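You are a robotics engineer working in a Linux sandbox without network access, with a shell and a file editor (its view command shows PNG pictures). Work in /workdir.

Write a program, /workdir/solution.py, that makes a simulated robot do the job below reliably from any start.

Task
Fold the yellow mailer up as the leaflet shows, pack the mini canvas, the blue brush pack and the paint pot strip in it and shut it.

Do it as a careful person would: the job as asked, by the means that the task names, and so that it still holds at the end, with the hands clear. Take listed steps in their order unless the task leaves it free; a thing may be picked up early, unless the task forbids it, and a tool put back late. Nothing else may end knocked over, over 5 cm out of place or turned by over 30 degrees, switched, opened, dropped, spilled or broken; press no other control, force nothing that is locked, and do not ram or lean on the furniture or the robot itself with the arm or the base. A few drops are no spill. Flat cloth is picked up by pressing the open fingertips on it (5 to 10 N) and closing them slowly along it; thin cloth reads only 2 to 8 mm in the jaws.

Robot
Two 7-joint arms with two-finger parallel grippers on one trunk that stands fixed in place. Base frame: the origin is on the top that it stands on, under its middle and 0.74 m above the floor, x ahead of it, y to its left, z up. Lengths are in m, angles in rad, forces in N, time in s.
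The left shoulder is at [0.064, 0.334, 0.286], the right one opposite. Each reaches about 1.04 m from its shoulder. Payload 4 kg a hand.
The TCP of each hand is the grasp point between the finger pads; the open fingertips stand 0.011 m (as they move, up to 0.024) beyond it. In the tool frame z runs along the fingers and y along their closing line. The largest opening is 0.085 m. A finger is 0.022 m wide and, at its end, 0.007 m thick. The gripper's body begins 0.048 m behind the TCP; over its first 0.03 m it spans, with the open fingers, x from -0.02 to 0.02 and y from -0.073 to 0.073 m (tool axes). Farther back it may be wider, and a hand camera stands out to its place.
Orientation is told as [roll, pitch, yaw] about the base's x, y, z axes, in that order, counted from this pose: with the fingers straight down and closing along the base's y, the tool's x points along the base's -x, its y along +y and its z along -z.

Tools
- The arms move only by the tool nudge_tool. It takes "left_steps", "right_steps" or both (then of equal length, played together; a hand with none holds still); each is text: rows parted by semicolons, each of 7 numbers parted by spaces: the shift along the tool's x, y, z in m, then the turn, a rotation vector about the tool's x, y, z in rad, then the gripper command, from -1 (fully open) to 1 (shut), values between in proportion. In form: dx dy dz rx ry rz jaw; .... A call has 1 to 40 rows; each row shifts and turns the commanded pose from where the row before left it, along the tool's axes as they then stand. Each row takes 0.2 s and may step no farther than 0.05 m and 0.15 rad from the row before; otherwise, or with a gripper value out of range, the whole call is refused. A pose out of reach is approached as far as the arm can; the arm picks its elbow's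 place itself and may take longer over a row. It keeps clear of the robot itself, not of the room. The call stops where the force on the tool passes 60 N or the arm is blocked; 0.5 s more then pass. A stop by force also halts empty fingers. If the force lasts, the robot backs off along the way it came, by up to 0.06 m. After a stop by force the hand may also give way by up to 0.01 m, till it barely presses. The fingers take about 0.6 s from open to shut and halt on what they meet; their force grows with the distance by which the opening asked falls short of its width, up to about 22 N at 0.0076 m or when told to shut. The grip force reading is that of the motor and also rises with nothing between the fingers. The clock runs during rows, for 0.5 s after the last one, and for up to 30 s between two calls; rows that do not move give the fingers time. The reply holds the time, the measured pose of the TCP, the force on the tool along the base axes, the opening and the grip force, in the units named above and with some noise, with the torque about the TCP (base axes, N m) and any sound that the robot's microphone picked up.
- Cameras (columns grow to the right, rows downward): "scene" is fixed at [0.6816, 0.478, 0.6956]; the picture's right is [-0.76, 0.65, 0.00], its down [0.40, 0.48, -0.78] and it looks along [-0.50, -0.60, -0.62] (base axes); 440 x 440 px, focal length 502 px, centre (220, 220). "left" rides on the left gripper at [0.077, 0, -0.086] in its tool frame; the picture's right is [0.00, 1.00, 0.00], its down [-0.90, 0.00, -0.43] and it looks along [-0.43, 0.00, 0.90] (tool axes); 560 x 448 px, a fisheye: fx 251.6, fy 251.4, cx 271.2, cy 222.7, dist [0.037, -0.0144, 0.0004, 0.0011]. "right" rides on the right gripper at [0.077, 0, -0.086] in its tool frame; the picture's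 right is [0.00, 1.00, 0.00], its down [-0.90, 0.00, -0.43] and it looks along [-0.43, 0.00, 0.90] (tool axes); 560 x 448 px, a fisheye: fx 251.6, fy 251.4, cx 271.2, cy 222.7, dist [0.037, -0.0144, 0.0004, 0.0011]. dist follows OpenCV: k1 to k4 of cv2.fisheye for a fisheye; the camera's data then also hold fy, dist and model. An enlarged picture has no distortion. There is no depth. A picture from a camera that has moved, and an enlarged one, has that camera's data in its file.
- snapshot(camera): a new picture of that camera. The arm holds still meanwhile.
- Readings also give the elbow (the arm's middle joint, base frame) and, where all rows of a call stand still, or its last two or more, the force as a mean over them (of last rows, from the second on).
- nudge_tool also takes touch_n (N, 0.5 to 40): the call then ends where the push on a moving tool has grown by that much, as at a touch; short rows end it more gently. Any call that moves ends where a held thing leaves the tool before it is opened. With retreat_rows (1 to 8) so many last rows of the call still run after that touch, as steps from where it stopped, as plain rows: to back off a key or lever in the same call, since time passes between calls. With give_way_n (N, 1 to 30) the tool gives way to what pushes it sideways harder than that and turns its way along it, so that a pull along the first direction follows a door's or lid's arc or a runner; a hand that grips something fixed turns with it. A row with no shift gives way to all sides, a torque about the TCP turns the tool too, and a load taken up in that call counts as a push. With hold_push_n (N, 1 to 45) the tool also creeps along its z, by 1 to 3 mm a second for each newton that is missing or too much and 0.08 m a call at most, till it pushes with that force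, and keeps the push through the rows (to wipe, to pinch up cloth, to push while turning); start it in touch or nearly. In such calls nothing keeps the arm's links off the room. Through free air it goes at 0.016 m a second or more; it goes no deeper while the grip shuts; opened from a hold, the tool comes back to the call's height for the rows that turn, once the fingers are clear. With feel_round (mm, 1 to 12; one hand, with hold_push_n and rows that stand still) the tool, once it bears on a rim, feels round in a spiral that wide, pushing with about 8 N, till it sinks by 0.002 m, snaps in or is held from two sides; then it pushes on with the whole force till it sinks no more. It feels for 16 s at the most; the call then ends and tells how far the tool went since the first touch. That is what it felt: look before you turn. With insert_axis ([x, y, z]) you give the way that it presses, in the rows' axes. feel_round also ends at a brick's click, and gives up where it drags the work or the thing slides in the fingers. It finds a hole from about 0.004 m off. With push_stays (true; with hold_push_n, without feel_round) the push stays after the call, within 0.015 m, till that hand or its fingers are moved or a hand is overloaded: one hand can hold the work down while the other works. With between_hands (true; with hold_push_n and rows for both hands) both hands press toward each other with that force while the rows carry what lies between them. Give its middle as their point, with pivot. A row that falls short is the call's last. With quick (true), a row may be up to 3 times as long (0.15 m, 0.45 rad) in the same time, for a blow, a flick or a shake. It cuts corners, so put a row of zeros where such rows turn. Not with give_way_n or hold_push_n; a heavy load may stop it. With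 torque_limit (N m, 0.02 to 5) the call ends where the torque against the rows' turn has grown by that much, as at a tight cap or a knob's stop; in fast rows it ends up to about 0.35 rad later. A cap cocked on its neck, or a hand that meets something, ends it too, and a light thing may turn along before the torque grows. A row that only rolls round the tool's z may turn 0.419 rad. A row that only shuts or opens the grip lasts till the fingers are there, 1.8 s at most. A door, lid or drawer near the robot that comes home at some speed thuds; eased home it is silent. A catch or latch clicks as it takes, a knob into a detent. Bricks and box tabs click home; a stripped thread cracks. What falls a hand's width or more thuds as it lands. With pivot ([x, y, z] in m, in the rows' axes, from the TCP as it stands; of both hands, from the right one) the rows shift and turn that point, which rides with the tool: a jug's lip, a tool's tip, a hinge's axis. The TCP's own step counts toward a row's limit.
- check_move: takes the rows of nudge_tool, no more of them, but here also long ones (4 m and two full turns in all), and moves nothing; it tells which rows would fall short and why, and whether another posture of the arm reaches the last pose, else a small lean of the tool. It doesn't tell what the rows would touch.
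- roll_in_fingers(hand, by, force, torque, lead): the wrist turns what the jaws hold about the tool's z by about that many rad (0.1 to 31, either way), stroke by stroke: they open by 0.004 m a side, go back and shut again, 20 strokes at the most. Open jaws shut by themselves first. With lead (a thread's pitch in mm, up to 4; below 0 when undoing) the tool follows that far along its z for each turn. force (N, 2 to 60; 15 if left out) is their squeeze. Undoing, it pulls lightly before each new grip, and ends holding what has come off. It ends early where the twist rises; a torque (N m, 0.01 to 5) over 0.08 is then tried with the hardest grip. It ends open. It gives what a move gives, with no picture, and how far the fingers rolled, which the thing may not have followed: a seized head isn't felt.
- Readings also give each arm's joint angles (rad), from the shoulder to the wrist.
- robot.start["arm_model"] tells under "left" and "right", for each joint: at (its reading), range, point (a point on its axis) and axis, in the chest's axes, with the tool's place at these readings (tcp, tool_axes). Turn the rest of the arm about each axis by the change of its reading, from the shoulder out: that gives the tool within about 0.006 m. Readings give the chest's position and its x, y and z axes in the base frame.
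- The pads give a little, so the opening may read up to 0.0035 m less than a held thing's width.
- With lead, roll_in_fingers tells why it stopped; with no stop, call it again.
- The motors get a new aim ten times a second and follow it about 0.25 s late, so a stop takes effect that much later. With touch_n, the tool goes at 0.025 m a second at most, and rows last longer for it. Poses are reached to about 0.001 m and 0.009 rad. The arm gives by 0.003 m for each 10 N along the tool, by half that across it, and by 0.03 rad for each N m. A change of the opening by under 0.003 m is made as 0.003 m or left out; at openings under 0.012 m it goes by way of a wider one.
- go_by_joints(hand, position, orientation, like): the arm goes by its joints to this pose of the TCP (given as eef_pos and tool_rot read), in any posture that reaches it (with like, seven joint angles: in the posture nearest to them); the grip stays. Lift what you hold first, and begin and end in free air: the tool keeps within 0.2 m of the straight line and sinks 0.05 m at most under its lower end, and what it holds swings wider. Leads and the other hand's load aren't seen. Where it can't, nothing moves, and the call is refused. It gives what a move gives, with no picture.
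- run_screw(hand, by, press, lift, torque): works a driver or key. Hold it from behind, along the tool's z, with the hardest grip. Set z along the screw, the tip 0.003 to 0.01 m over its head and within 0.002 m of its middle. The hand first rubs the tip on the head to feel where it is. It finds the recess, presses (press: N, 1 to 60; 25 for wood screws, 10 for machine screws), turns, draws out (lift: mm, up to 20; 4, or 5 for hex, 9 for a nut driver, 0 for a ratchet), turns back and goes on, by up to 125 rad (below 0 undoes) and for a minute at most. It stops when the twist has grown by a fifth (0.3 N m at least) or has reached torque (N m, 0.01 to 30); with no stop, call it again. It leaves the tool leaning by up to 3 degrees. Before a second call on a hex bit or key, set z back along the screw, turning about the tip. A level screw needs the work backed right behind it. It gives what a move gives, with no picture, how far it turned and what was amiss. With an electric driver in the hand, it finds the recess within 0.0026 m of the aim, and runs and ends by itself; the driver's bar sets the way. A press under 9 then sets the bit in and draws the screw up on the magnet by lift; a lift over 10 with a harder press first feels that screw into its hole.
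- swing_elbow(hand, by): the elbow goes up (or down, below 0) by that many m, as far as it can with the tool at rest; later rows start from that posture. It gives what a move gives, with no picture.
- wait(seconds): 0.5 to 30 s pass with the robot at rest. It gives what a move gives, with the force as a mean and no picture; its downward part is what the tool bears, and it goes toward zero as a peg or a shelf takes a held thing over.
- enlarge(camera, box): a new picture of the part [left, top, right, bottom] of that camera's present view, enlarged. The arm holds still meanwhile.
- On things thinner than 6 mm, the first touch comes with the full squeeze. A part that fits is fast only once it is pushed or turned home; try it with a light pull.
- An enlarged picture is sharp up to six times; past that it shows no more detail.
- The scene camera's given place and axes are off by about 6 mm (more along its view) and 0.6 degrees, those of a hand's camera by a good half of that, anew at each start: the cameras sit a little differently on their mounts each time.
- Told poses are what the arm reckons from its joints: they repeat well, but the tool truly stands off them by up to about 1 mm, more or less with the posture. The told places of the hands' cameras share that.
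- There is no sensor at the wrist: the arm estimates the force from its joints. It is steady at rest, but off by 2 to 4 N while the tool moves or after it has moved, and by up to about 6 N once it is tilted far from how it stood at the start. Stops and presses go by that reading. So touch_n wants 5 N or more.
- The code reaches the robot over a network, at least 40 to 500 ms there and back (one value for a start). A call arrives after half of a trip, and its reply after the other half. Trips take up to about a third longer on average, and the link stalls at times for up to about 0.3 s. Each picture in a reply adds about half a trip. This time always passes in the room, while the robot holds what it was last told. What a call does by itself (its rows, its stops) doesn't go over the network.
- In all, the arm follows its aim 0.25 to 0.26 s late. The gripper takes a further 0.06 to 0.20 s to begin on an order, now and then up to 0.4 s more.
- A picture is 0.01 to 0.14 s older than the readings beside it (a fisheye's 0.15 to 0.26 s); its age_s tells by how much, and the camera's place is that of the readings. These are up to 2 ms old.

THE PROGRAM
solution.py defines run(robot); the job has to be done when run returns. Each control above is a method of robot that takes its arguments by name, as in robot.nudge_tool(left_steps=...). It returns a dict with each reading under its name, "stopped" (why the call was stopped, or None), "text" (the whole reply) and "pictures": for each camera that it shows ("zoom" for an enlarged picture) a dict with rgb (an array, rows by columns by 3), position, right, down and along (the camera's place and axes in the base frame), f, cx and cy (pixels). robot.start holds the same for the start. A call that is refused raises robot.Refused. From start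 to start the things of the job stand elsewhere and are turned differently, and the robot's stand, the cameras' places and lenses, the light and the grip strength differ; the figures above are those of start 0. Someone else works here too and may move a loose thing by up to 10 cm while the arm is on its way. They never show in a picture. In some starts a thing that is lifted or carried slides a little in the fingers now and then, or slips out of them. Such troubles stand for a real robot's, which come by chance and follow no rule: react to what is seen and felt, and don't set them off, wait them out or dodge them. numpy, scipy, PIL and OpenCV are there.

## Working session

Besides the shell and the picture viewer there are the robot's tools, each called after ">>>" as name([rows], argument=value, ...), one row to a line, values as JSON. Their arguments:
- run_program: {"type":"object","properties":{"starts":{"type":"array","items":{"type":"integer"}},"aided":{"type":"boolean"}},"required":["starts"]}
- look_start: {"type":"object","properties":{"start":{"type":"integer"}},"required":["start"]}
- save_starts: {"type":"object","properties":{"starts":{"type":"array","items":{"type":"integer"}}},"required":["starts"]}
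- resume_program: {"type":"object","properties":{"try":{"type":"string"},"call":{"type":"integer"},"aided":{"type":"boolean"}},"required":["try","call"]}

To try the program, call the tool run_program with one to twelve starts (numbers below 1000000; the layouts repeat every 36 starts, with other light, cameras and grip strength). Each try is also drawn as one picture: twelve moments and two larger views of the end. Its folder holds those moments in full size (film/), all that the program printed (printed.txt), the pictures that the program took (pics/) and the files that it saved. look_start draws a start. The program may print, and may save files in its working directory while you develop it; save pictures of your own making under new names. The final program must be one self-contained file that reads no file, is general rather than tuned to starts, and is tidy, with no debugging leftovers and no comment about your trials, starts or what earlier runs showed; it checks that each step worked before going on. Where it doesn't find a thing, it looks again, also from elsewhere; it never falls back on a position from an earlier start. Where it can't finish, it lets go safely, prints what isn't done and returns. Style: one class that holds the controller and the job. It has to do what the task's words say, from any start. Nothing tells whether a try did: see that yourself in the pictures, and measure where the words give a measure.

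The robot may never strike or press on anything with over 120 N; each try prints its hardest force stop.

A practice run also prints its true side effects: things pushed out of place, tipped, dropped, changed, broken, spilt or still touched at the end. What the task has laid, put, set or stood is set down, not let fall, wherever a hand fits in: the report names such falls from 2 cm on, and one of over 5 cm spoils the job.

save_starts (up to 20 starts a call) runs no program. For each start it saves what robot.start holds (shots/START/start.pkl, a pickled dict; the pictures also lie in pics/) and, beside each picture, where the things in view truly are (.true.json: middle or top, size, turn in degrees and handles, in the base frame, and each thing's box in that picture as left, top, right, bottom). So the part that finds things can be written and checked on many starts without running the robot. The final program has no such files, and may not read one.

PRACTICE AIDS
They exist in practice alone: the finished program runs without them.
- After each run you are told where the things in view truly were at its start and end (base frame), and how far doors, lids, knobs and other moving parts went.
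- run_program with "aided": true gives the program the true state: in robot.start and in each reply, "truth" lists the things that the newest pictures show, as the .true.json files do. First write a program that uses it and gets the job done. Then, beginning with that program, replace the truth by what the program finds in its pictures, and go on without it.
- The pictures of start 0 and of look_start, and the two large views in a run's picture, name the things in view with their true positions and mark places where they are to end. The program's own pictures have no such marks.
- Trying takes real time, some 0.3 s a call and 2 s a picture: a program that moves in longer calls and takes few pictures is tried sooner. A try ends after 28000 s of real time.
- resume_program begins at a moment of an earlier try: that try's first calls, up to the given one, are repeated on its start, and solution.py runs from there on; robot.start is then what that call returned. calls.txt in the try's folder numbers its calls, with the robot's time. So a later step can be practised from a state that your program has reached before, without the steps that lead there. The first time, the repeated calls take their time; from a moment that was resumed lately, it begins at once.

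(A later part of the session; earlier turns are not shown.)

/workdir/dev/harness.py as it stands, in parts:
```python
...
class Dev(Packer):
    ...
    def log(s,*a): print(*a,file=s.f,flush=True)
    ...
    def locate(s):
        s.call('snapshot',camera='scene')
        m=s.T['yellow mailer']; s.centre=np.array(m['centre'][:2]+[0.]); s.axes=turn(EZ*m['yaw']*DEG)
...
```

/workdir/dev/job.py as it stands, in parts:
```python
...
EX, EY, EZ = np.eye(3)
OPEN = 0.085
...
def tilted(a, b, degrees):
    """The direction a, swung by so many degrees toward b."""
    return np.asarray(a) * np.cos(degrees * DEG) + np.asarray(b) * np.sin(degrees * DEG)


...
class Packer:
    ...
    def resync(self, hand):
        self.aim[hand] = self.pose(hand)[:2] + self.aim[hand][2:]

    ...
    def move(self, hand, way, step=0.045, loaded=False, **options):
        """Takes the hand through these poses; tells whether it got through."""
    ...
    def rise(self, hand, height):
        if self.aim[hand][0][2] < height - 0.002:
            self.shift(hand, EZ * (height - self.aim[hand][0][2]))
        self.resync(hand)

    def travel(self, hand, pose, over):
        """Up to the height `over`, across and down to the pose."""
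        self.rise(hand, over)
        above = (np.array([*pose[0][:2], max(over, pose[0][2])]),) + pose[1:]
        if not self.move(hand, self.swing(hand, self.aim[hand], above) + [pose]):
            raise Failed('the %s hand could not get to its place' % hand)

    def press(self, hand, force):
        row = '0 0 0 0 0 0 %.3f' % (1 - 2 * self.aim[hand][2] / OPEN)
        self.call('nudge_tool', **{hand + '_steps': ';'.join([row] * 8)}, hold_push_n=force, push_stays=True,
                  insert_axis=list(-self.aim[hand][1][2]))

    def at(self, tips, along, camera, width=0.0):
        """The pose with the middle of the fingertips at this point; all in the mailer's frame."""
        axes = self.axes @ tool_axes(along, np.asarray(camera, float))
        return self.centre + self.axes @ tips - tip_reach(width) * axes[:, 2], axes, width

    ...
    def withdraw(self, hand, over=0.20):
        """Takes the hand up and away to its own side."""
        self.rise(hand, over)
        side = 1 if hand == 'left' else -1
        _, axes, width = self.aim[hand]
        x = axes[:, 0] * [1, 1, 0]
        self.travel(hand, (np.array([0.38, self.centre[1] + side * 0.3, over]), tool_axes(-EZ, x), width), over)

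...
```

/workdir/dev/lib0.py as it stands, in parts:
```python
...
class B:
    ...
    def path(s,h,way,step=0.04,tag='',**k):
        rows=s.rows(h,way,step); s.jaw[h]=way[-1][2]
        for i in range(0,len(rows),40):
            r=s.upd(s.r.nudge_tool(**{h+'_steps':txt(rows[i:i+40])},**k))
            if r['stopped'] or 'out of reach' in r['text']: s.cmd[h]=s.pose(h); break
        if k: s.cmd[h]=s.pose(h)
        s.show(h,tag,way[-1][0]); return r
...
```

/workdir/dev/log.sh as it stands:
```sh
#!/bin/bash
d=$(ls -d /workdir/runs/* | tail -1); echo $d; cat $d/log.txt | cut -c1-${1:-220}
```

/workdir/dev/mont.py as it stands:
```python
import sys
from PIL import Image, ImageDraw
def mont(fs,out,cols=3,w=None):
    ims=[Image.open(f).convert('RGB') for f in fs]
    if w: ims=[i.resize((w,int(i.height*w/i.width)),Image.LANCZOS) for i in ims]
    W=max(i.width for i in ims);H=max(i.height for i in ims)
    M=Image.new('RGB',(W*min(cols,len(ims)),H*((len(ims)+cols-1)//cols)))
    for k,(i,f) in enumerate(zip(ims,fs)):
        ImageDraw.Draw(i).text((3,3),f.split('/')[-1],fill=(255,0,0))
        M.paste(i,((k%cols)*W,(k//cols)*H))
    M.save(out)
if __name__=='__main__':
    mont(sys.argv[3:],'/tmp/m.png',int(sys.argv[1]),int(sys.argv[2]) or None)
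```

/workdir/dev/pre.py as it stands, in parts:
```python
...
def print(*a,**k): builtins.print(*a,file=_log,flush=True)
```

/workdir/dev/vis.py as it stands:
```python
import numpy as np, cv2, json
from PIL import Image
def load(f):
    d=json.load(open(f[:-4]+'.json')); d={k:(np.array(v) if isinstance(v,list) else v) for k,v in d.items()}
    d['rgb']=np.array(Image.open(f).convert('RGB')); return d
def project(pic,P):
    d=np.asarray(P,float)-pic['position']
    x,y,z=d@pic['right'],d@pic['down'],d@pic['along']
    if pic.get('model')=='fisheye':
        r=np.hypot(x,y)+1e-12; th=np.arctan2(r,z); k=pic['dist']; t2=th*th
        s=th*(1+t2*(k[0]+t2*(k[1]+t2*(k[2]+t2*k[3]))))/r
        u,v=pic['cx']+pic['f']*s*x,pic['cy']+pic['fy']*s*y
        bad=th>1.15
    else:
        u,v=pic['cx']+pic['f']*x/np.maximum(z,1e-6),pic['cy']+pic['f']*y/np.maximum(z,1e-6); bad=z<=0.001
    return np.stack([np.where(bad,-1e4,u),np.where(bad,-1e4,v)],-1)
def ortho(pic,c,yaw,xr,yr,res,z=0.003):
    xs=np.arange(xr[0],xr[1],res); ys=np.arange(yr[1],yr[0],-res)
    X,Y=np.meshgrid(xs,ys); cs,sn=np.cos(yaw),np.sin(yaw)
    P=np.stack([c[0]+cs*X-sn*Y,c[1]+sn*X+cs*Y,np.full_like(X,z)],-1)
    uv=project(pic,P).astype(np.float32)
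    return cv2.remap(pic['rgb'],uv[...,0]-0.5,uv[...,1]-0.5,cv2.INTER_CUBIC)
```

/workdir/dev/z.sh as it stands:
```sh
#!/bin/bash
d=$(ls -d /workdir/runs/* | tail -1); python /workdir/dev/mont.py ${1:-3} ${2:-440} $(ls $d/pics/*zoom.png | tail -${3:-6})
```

```bash
cd /workdir; bash dev/log.sh 200 | grep -v -e 'snapshot$' -e 'enlarge$'; bash dev/z.sh 3 400 5
```

```text
/workdir/runs/034_start19
1 459 locate<resume snapshot rwt=92 row=90 riw=88 rlw=99 l=-2 fw=90 llw=100 bw=90 lwt=93 liw=87 box(296, -240, 90, 0)
2 462 crease_tuck R tip[-25 144 165] e[0 1 2] F[5 -1 6] w3.1 tf=111 l=-54 bw=87 lbe=90
3 465 crease_tuck wait
4 466 crease_tuck R tip[-25 111 216] e[0 0 0] F[4 -1 2] w2.8 tf=56 l=-29 bw=89
5 468 grip<crease_tuck R tip[-25 111 218] e[0 0 0] F[2 -1 1] w40.0
6 469 crease_tuck R tip[-24 84 271] e[1 0 0] F[2 -2 0] w40.0
10 470 rise<travel R tip[-25 84 280] e[0 0 0] F[2 -1 0] w40.0
11 472 travel<tuck_in R tip[-10 150 242] e[0 0 0] F[1 -1 2] w54.9
12 476 tuck_in R tip[-10 51 229] e[0 0 0] F[2 1 2] w54.9 tf=71 l=-3 bw=91
13 479 tuck_in R tip[-10 -10 183] e[0 0 0] F[3 1 2] w54.9 tf=82 l=24
14 481 tuck_in R tip[-10 -19 153] e[0 0 1] F[2 -1 3] w55.2 tf=97 l=34
15 482 tuck_in R tip[-9 -17 134] e[1 0 0] F[1 -3 3] w55.5 tf=110 l=39
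16 484 tuck_in R tip[-10 -22 117] e[0 -1 2] F[3 -4 6] w57.3 l=49
17 486 tuck_in R tip[-10 -26 105] e[0 -1 2] F[2 -4 7] w57.3 l=59 lfe=90
20 488 press_lid R tip[-9 -50 106] e[1 2 0] F[1 3 1] w85.0 tf=105 l=66 box(299, -241, 91, 0)
21 490 press_lid R tip[-10 -67 80] e[1 0 0] F[2 -1 3] w85.0 tf=92 l=87 box(299, -242, 91, 0)
22 493 press<press_lid R tip[-10 -67 73] e[0 0 -6] F[1 -1 6] w85.0 tf=89 l=91
23 503 press_lid wait
26 505 rise R tip[-10 -67 180] e[0 0 -9] F[2 -1 0] w84.9
27 506 rise L tip[108 -10 138] e[1 1 -45] F[3 3 -1] w60.1 STOP stopped in row 3 (left hand): the held thing left the tool; the commanded pose is now the 
28 508 rise L tip[107 -10 184] e[0 0 0] F[2 1 -1] w60.1
29 513 wait
32 540 wait
```

View /tmp/m.png

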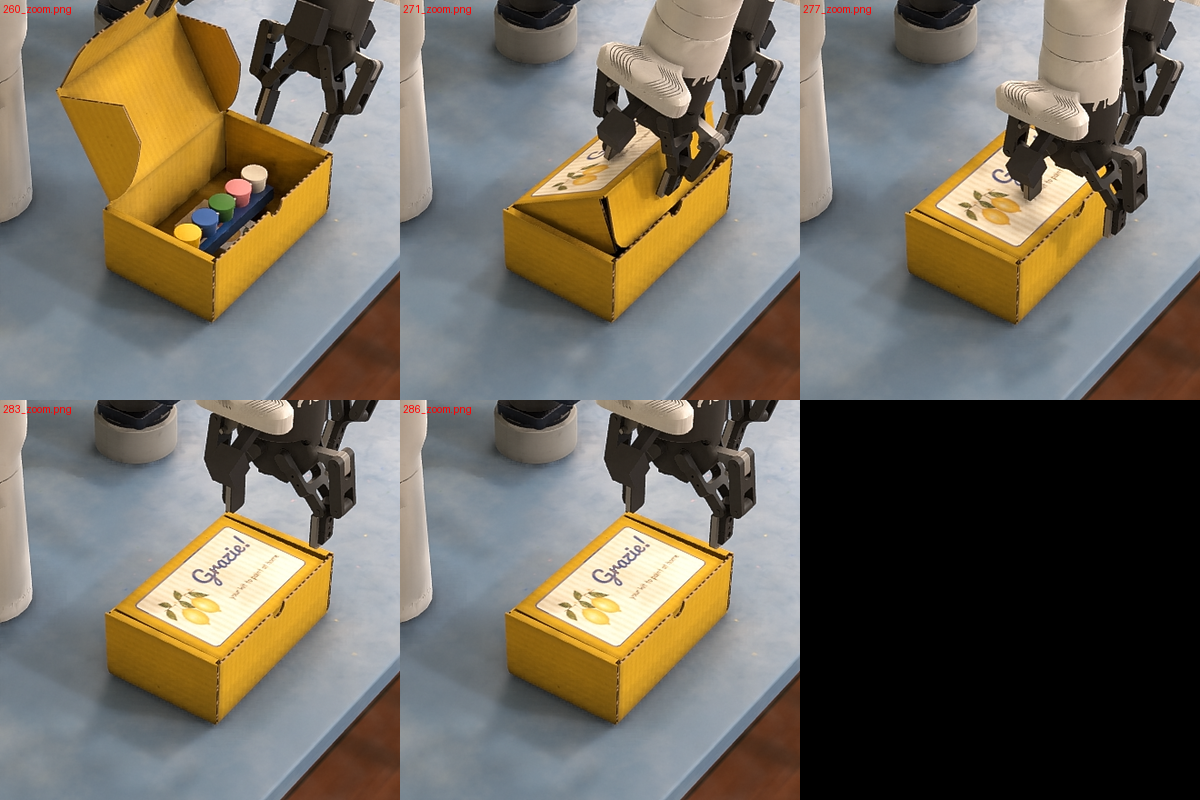

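```bash
cd /workdir; cp dev/job.py dev/job_v1.py; cat dev/layouts.py; python dev/layouts.py; python - <<'E'
import pickle,json,glob,numpy as np
for i in range(36):
    s=pickle.load(open(f'/workdir/shots/{i}/start.pkl','rb'))
    T={}
    for f in glob.glob(f'/workdir/shots/{i}/pics/*.true.json'):
        for t in json.load(open(f))['things']: T[t['name']]=t
    p=s['pictures']['scene']
    o='%2d cam%s f%d L%s R%s'%(i,np.round(p['position'],2),p['f'],np.round(s['left_eef_pos'],2),np.round(s['right_eef_pos'],2))
    for n in ('yellow mailer','mini canvas','blue brush pack','paint pot strip'):
        t=T.get(n); o+=' '+(('%s(%d,%d,%d)'%(n.split()[1][0].upper(),t['centre'][0]*100,t['centre'][1]*100,t['yaw'])) if t else '-')
    print(' '.join(o.split()))
E
```

```text
import sys,pickle; sys.path.insert(0,'dev')
from vis import *
res=0.0035; xr=(-0.85,0.85); yr=(-0.3,0.7)
tiles=[]
for s in range(36):
    d=pickle.load(open(f'shots/{s}/start.pkl','rb'))
    acc=None
    for c in ('scene','left','right'):
        o=ortho(d['pictures'][c],(0,0),-np.pi/2,xr,yr,res,0)
        if acc is None: acc=o
        else:
            o16=o.astype(int)
            m=((o16[...,2]>o16[...,0]+10)|((o16[...,0]>o16[...,2]+70)&(o16[...,1]>o16[...,2]+50)))|(acc.sum(-1)==0)
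            acc[m]=o[m]
    acc=np.ascontiguousarray(acc)
    def px(x,y): return int((-y-xr[0])/res),int((yr[1]-x)/res)
    for p in ((0,0),(0.06,0.33),(0.06,-0.33)): cv2.circle(acc,px(*p),int(0.046/res),(255,0,0),1)
    cv2.putText(acc,str(s),(5,20),0,0.7,(255,255,255),2)
    tiles.append(acc)
for k in range(2):
    T=tiles[k*18:k*18+18]+[tiles[0]*0]*2
    Image.fromarray(np.vstack([np.hstack(T[i*4:i*4+4]) for i in range(5)])).save(f'/tmp/m{k}.png')
0 cam[0.68 0.48 0.7 ] f501 L[ 0.54 -0.08 0.32] R[ 0.4 -0.57 0.32] M(25,-16,97) C(6,10,143) B(23,-53,-179) P(29,19,-57)
1 cam[ 1.27 -1.09 1.12] f590 L[0.46 0.03 0.25] R[ 0.41 -0.36 0.31] M(24,-12,80) C(17,30,-151) B(22,-55,88) P(9,16,122)
2 cam[1.42 0.67 1.19] f604 L[ 0.54 -0.02 0.29] R[ 0.5 -0.56 0.26] M(27,-11,106) C(7,13,119) B(28,-57,30) P(34,20,-103)
3 cam[ 1.03 -0.87 1.54] f586 L[ 0.54 -0. 0.33] R[ 0.39 -0.38 0.32] M(24,-9,121) C(13,21,-150) B(18,-60,57) P(23,23,-94)
4 cam[-0.14 1.1 0.69] f354 L[0.46 0.59 0.24] R[0.38 0.01 0.27] M(15,10,-95) C(43,-12,-9) B(21,65,-137) P(7,-23,178)
5 cam[0.01 1.06 0.78] f390 L[0.4 0.5 0.32] R[0.37 0.04 0.31] M(19,16,-92) C(23,-15,-129) B(22,52,21) P(4,-15,-147)
6 cam[-0.5 1.39 1.36] f604 L[0.42 0.63 0.33] R[0.37 0.06 0.24] M(17,14,-115) C(8,-18,-38) B(9,70,-152) P(21,-18,110)
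7 cam[ 1.02 -1.1 0.98] f421 L[ 0.54 -0.03 0.34] R[ 0.39 -0.46 0.31] M(26,-14,92) C(32,19,-138) B(18,-63,108) P(4,12,-30)
8 cam[ 1.26 -1.35 1.16] f604 L[ 0.58 -0.02 0.26] R[ 0.45 -0.52 0.31] M(34,-19,94) C(1,14,63) B(23,-57,86) P(27,12,-149)
9 cam[ 0.62 -0.95 0.76] f316 L[0.38 0. 0.24] R[ 0.44 -0.4 0.32] M(20,-12,115) C(19,20,70) B(26,-56,125) P(36,16,-100)
10 cam[ 0.4 -1.13 0.7 ] f454 L[ 0.54 -0.08 0.31] R[ 0.49 -0.52 0.28] M(19,-24,87) C(10,19,57) B(26,-66,23) P(35,3,76)
11 cam[ 1. -1.35 0.41] f463 L[ 0.38 -0.01 0.28] R[ 0.45 -0.6 0.3 ] M(22,-17,76) C(0,13,43) B(22,-54,-84) P(28,19,174)
12 cam[ 0.59 -0.86 0.79] f353 L[0.54 0.03 0.32] R[ 0.5 -0.56 0.24] M(16,-14,64) C(26,25,4) B(13,-54,-34) P(17,25,-93)
13 cam[-0.29 1.02 1.16] f503 L[0.43 0.59 0.32] R[0.38 0.01 0.28] M(20,13,-58) C(24,-24,165) B(4,64,139) P(12,-15,-125)
14 cam[-0.18 -0.55 0.76] f472 L[0.44 0.14 0.29] R[ 0.42 -0.19 0.32] M(24,-3,-65) C(18,-29,80) B(17,42,23) P(2,-16,86)
15 cam[-0.4 1.59 1.09] f604 L[0.45 0.56 0.31] R[ 0.38 -0. 0.26] M(20,14,-83) C(25,-20,-127) B(24,53,-34) P(9,-16,-74)
16 cam[ 0.72 -0.87 0.89] f313 L[ 0.38 -0.01 0.27] R[ 0.4 -0.5 0.33] M(28,-27,65) C(20,6,8) B(27,-67,-42) P(36,20,38)
17 cam[-0.31 -0.59 1.17] f604 L[0.44 0.32 0.25] R[ 0.45 -0.11 0.33] M(23,7,-102) C(31,-28,-124) B(17,42,-88) P(4,-16,-41)
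18 cam[1.05 0.78 0.47] f541 L[0.38 0.01 0.25] R[ 0.42 -0.58 0.26] M(21,-14,100) C(1,20,-51) B(26,-55,155) P(28,18,167)
19 cam[ 0.93 -1.16 0.97] f469 L[ 0.37 -0.06 0.24] R[ 0.45 -0.6 0.27] M(35,-16,97) C(8,7,-94) B(24,-63,-137) P(35,21,149)
20 cam[ 0.43 -0.88 1. ] f406 L[ 0.54 -0.07 0.32] R[ 0.43 -0.45 0.29] M(21,-25,107) C(25,1,117) B(21,-64,41) P(29,12,19)
21 cam[-0.23 1. 1.27] f490 L[0.35 0.51 0.34] R[0.38 0.01 0.24] M(14,14,-83) C(24,-20,-85) B(3,63,31) P(2,-14,134)
22 cam[ 0.87 -1.36 1.4 ] f604 L[ 0.54 -0.04 0.33] R[ 0.47 -0.62 0.28] M(26,-24,106) C(35,1,66) B(27,-65,-1) P(11,9,-129)
23 cam[0.89 1.25 1.07] f604 L[0.54 0.02 0.28] R[ 0.47 -0.51 0.23] M(19,-17,79) C(35,12,-86) B(31,-56,-169) P(39,25,90)
24 cam[ 0.53 -0.91 0.78] f347 L[0.46 0.05 0.26] R[ 0.45 -0.3 0.29] M(19,-8,67) C(0,20,-159) B(30,-42,-155) P(24,21,128)
25 cam[ 0.53 -1.41 0.96] f569 L[ 0.54 -0.05 0.29] R[ 0.46 -0.59 0.24] M(28,-25,93) C(15,20,128) B(15,-72,-36) P(12,2,48)
26 cam[ 0.65 -0.89 0.79] f330 L[0.44 0.15 0.24] R[ 0.42 -0.18 0.31] M(27,-6,122) C(4,18,-39) B(33,-42,91) P(35,30,-9)
27 cam[ 0.85 -0.55 0.75] f309 L[0.5 0.52 0.3 ] R[0.37 0.04 0.31] M(20,12,95) C(7,56,98) B(29,-26,76) P(35,36,23)
28 cam[ 1.47 -0.84 1.19] f550 L[ 0.37 -0.04 0.24] R[ 0.47 -0.59 0.24] M(20,-13,112) C(4,18,-48) B(14,-56,-132) P(24,22,78)
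29 cam[ 0.56 -0.89 0.82] f370 L[0.44 0.12 0.25] R[ 0.48 -0.26 0.31] M(28,-6,115) C(1,22,10) B(15,-56,-159) P(17,31,88)
30 cam[ 1.13 -1.33 1.19] f567 L[ 0.54 -0.09 0.24] R[ 0.39 -0.47 0.32] M(20,-17,71) C(6,16,-119) B(32,-50,75) P(29,16,-70)
31 cam[ 0.59 -1.32 0.82] f544 L[ 0.38 -0.02 0.28] R[ 0.42 -0.57 0.29] M(12,-15,85) C(13,15,-170) B(30,-53,-13) P(25,14,-35)
32 cam[ 0.82 -1.26 0.85] f467 L[ 0.37 -0.05 0.24] R[ 0.42 -0.62 0.31] M(16,-15,122) C(11,22,98) B(23,-54,25) P(31,16,-165)
33 cam[-0.3 0.37 0.99] f310 L[ 0.37 -0.03 0.25] R[ 0.44 -0.61 0.25] M(16,-16,-88) C(34,-40,148) B(21,23,123) P(7,-55,-44)
34 cam[ 0.39 -1.1 0.71] f417 L[0.46 0.06 0.24] R[ 0.38 -0.39 0.32] M(29,-13,67) C(29,24,157) B(21,-50,101) P(7,15,6)
35 cam[ 0.94 -1.03 1.09] f427 L[ 0.54 -0.01 0.31] R[ 0.41 -0.52 0.28] M(23,-22,60) C(33,20,-130) B(22,-56,56) P(25,3,-154)
```

View /tmp/m0.png

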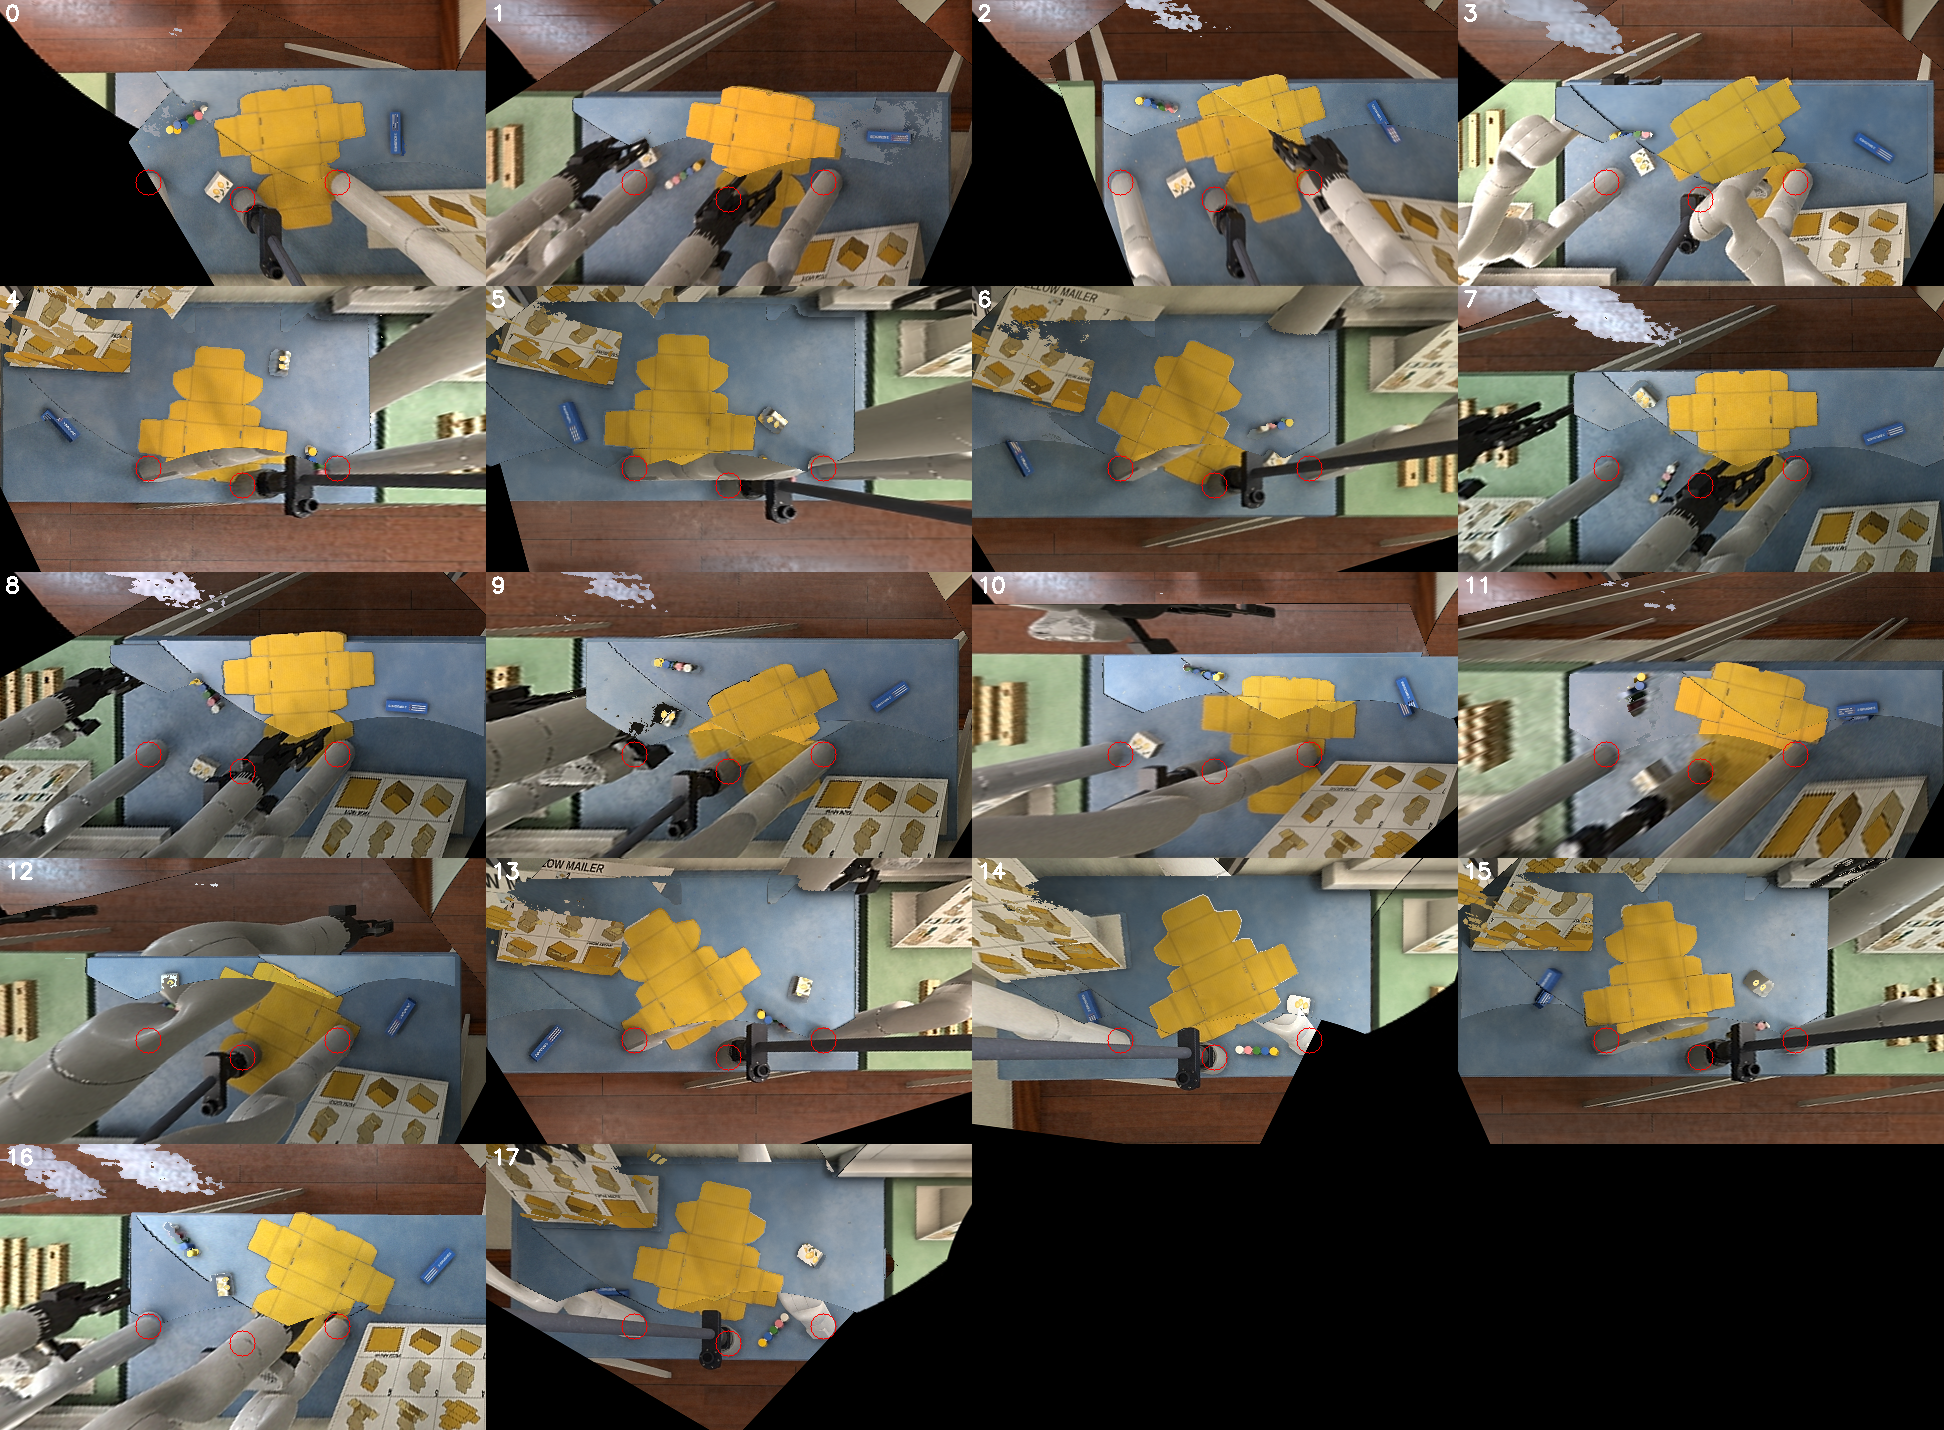

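View /tmp/m1.png

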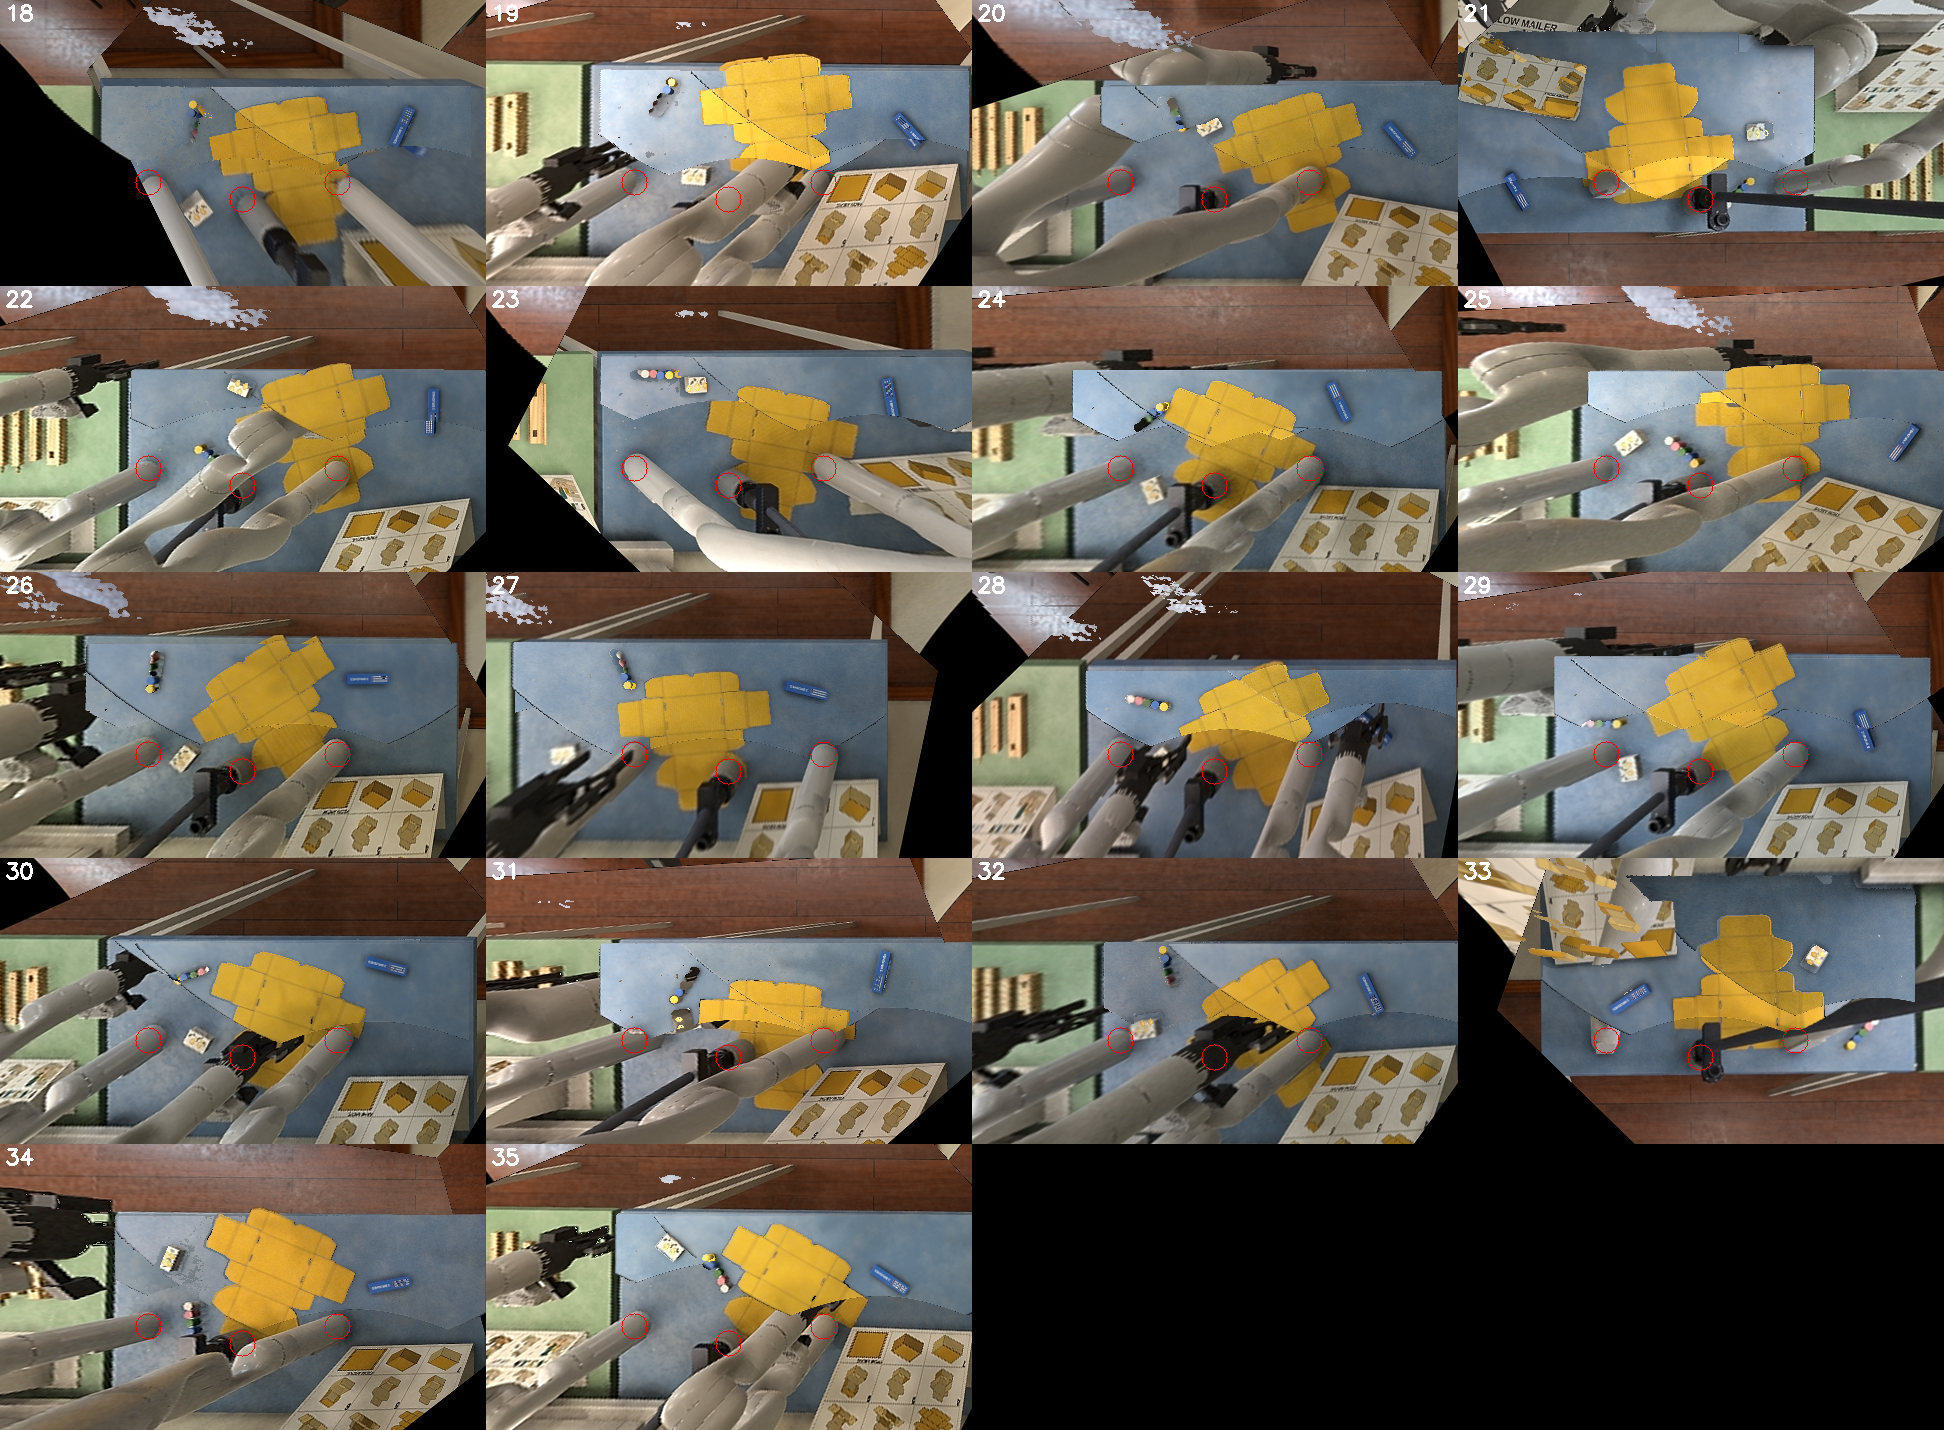

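```bash
cd /workdir; cat > solution.py <<'E'
import sys; sys.path.insert(0,'/workdir/dev')
from harness import *
def run(robot):
    s=Dev(robot)
    s.locate(); sign=1
    s.withdraw('right')
    first=True
    for force,step,width,cam,lean in [(10,0.01,OPEN,EX,0),(10,0.003,OPEN,EX,0),(5,0.01,OPEN,EX,0),(20,0.01,OPEN,EX,0),(10,0.01,0,EX,0),(10,0.03,OPEN,EX,0),(10,0.01,OPEN,EX,25),(10,0.01,OPEN,EX,-25),(10,0.01,OPEN,EY,0),(10,0.01,OPEN,EY,0),(10,0.01,0,EY,25),(10,0.01,0,EY,-25)]:
        c0=s.centre.copy()
        s.travel('right',s.at([0,0.02,0.012],tilted(-EZ,EX,lean) if cam is EX else tilted(-EZ,EX,lean),cam,width),0.2 if first else 0.04); first=False
        s.press('right',force); s.resync('right')
        p,R,w=s.aim['right']
        s.move('right',[(p+sign*0.06*EX,R,w)],step=step,hold_push_n=force,insert_axis=list(-R[2])); F=s.state['right_contact_force']
        s.rise('right',0.04); s.locate()
        s.log('RESULT',force,step,width,cam,lean,sign,np.round((s.centre-c0)*1000),F); sign=-sign
E
```

```text
(no output)
```

>>> run_program(starts=[14], aided=true)

```text
start 14: the program crashed; ended at 74 s after 44 calls; force stops 0; side effects: none; picture: runs/035_start14/film.png
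truly, at the start (base frame, m): yellow mailer middle [0.24, -0.033, 0.002], turned -65.0 degrees; mini canvas middle [0.186, -0.299, 0.008], turned 80.0 degrees; yellow mailer inside top [0.243, -0.031, 0.003], turned -65.0 degrees; blue brush pack middle [0.17, 0.425, 0.008], turned 23.0 degrees; paint pot strip middle [0.027, -0.161, 0.009], turned 86.0 degrees; yellow mailer left lid wing middle [0.371, 0.162, 0.002], turned to 0.0 degrees (shut 90.0, open 0.0); yellow mailer tuck flap middle [0.509, 0.095, 0.002], turned to -0.0 degrees (shut 90.0, open 0.0); yellow mailer lid middle [0.422, 0.053, 0.002], turned to -0.0 degrees (shut 90.0, open 0.0); yellow mailer left back ear middle [0.275, 0.127, 0.002], turned to 0.0 degrees (shut 90.0, open 0.0); yellow mailer back wall middle [0.332, 0.011, 0.002], turned to -0.0 degrees (shut 90.0, open 0.0); yellow mailer right back ear middle [0.385, -0.106, 0.002], turned to 0.0 degrees (shut 90.0, open 0.0); yellow mailer right inner wall middle [0.335, -0.234, 0.002], turned to 0.0 degrees (shut 90.0, open 0.0); yellow mailer right wall top middle [0.317, -0.197, 0.002], turned to 0.0 degrees (shut 90.0, open 0.0); yellow mailer right outer wall middle [0.3, -0.16, 0.002], turned to -0.0 degrees (shut 90.0, open 0.0); yellow mailer right lid wing middle [0.473, -0.055, 0.002], turned to 0.0 degrees (shut 90.0, open 0.0); yellow mailer right front ear middle [0.204, -0.192, 0.002], turned to -0.0 degrees (shut 90.0, open 0.0)
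truly, at the end (base frame, m): yellow mailer middle [0.267, -0.025, 0.002], turned -60.0 degrees; mini canvas middle [0.186, -0.299, 0.008], turned 80.0 degrees; yellow mailer inside top [0.27, -0.023, 0.003], turned -60.0 degrees; blue brush pack middle [0.17, 0.425, 0.008], turned 23.0 degrees; paint pot strip middle [0.027, -0.161, 0.009], turned 86.0 degrees; yellow mailer back wall middle [0.355, 0.026, 0.002], turned to -0.0 degrees (shut 90.0, open 0.0); yellow mailer right back ear middle [0.419, -0.086, 0.002], turned to 0.3 degrees (shut 90.0, open 0.0); yellow mailer right outer wall middle [0.338, -0.147, 0.002], turned to 0.0 degrees (shut 90.0, open 0.0); yellow mailer lid middle [0.441, 0.077, 0.002], turned to 0.0 degrees (shut 90.0, open 0.0); yellow mailer left back ear middle [0.288, 0.136, 0.002], turned to 0.3 degrees (shut 90.0, open 0.0); yellow mailer front wall middle [0.18, -0.077, 0.002], turned to 0.1 degrees (shut 90.0, open 0.0); yellow mailer left outer wall middle [0.195, 0.096, 0.002], turned to 0.0 degrees (shut 90.0, open 0.0); yellow mailer right wall top middle [0.359, -0.182, 0.002], turned to 0.0 degrees (shut 90.0, open 0.0); yellow mailer right lid wing middle [0.502, -0.027, 0.002], turned to 0.0 degrees (shut 90.0, open 0.0); yellow mailer right front ear middle [0.246, -0.187, 0.002], turned to 0.0 degrees (shut 90.0, open 0.0); yellow mailer left lid wing middle [0.38, 0.18, 0.002], turned to 0.2 degrees (shut 90.0, open 0.0)
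truly, parts that move: yellow mailer left lid wing turns from 90 (shut) to 0 (open) degrees: 0 at the start, 0 to 0.2 on the way, 0.2 at the end; yellow mailer tuck flap turns from 90 (shut) to 0 (open) degrees: -0 at the start, -0 to -0 on the way, -0 at the end; yellow mailer lid turns from 90 (shut) to 0 (open) degrees: -0 at the start, -0 to -0 on the way, 0 at the end; yellow mailer left back ear turns from 90 (shut) to 0 (open) degrees: 0 at the start, 0 to 0.3 on the way, 0.3 at the end; yellow mailer back wall turns from 90 (shut) to 0 (open) degrees: -0 at the start, -0 to -0 on the way, -0 at the end; yellow mailer right back ear turns from 90 (shut) to 0 (open) degrees: 0 at the start, 0 to 0.3 on the way, 0.3 at the end; yellow mailer right inner wall turns from 90 (shut) to 0 (open) degrees: 0 at the start, 0 to 0 on the way, 0 at the end; yellow mailer right wall top turns from 90 (shut) to 0 (open) degrees: 0 at the start, 0 to 0 on the way, 0 at the end
Traceback (most recent call last):
  File "solution.py", line 10, in run
    s.travel('right',s.at([0,0.02,0.012],tilted(-EZ,EX,lean) if cam is EX else tilted(-EZ,EX,lean),cam,width),0.2 if first else 0.04); first=False
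    ~~~~~~~~^^^^^^^^^^^^^^^^^^^^^^^^^^^^^^^^^^^^^^^^^^^^^^^^^^^^^^^^^^^^^^^^^^^^^^^^^^^^^^^^^^^^^^^^^^^^^^^^^^^^^^^^^^^^^^^^^^^^^^^^^
  File "/workdir/dev/job.py", line 140, in travel
    raise Failed('the %s hand could not get to its place' % hand)
job.Failed: the right hand could not get to its place
```

```bash
cd /workdir; bash dev/log.sh 200 | grep -e RESULT -e STOP -e reach
```

```text
6 15 rise R tip[25 74 24] e[0 -1 -4] F[-1 -1 0] w85.0 STOP stopped in row 1 (right hand): the held thing left the tool; the commanded pose is now the box(278, -34, -63, 0)
RESULT 10 0.01 0.085 [1. 0. 0.] 0 1 [38. -1.  0.] [-4.9, -1.2, 9.5]
12 27 rise R tip[-29 -34 24] e[-1 -1 -5] F[0 -3 0] w85.0 STOP stopped in row 1 (right hand): the held thing left the tool; the commanded pose is now the
RESULT 10 0.003 0.085 [1. 0. 0.] 0 -1 [-36.   3.   0.] [2.1, -0.3, 6.2]
17 35 R tip[25 70 3] e[-3 -3 0] F[0 -1 3] w85.0 ['right hand out of reach, approached as far as the arm can: row 6 (row 6: joint 7 at its end (1 is at the shoulder); short by 0.004 m and 0.0'] box(264
RESULT 5 0.01 0.085 [1. 0. 0.] 0 1 [21.  1.  0.] [-1.2, -0.2, 2.8]
23 44 rise R tip[-27 -33 20] e[1 0 -9] F[-1 -1 0] w85.0 STOP stopped in row 1 (right hand): the held thing left the tool; the commanded pose is now the
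RESULT 20 0.01 0.085 [1. 0. 0.] 0 -1 [-32.   2.   0.] [6.0, -0.6, 20.6]
RESULT 10 0.01 0 [1. 0. 0.] 0 1 [32.  2.  0.] [-5.8, -0.7, 9.9]
35 61 rise R tip[-28 -33 24] e[1 1 -4] F[0 -1 -1] w84.7 STOP stopped in row 1 (right hand): the held thing left the tool; the commanded pose is now the box(229, -25, -61, 0)
RESULT 10 0.03 0.085 [1. 0. 0.] 0 -1 [-34.   1.   0.] [3.2, -3.1, 14.4]
RESULT 10 0.01 0.085 [1. 0. 0.] 25 1 [38.  0.  0.] [-6.7, 0.6, 10.1]
44 74 travel R tip[18 52 29] e[12 32 18] F[-1 -2 0] w84.7 ['right hand out of reach, approached as far as the arm can: row 4 (row 4: joint 6, 7 at its end (1 is at the shoulder); short by 0.002 m and 
```

```bash
cd /workdir; cat > /tmp/a.py <<'E'
import sys,pickle,json,glob; sys.path.insert(0,'dev')
from vis import *
np.set_printoptions(precision=2,suppress=True,linewidth=200)
tiles=[]
rows=[]
for i in range(36):
    s=pickle.load(open(f'shots/{i}/start.pkl','rb'))
    for c in ('left','right'):
        p=s['pictures'][c]; rgb=p['rgb'].astype(float)
        T={t['name']:t for t in json.load(open(glob.glob(f'shots/{i}/pics/*{c}.true.json')[0]))['things']}
        m=(rgb[...,2]>rgb[...,0]*1.15+5)&(rgb[...,2]>50)
        y=(np.minimum(rgb[...,0],rgb[...,1])-rgb[...,2])>60
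        if m.sum()>3000 and y.sum()>2000: rows.append(np.r_[i,np.median(rgb[m],0),np.median(rgb[y],0)])
        for n in ('mini canvas','blue brush pack','paint pot strip'):
            if n in T:
                t=T[n]; o=ortho(p,t['centre'],np.radians(t['yaw']),(-0.09,0.09),(-0.045,0.045),0.001,0.016)
                if (o.sum(-1)==0).mean()<0.02: tiles.append(o)
rows=np.array(rows); print(len(tiles)); print(rows.min(0)[1:],rows.max(0)[1:]); r=rows[:,1:4]/rows[:,3:4]; print(r.min(0),r.max(0),r.mean(0)); r=rows[:,4:7]/rows[:,4:5]; print(r.min(0),r.max(0))
tiles=tiles[:48]; tiles+=[tiles[0]*0]*(-len(tiles)%8)
Image.fromarray(np.vstack([np.hstack(tiles[k:k+8]) for k in range(0,len(tiles),8)])).save('/tmp/m.png')
print({k:(v if k!='rgb' else 0) for k,v in p.items()})
E
python /tmp/a.py; cat runs/034_start19/pics/286_zoom.json; cat runs/034_start19/pics/285_scene.json
```

```text
44
[ 72.  86.  98. 167. 129.  37.] [161. 180. 194. 255. 213.  69.]
[0.64 0.83 1.  ] [0.83 0.93 1.  ] [0.76 0.89 1.  ]
[1.   0.73 0.2 ] [1.   0.87 0.31]
{'position': array([ 0.33, -0.52,  0.37]), 'right': array([-0.,  1., -0.]), 'down': array([0.9 , 0.  , 0.43]), 'along': array([ 0.43,  0.  , -0.9 ]), 'f': 251.6, 'cx': 271.2, 'cy': 222.7, 'fy': 251.4, 'dist': array([ 0.04, -0.01,  0.  ,  0.  ]), 'model': 'fisheye', 'age_s': 0.21, 'rgb': 0}
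{"position": [0.9341, -1.1624, 0.9728], "right": [0.8077, 0.5896, 0.0], "down": [0.3626, -0.4968, -0.7885], "along": [-0.4648, 0.6368, -0.6151], "f": 1587.3, "cx": 189.5, "cy": 189.5, "age_s": 0.102}{"position": [0.9341, -1.1624, 0.9728], "right": [0.8077, 0.5896, 0.0], "down": [0.3626, -0.4968, -0.7885], "along": [-0.4648, 0.6368, -0.6151], "f": 469.0, "cx": 220.0, "cy": 220.0, "age_s": 0.093}
```

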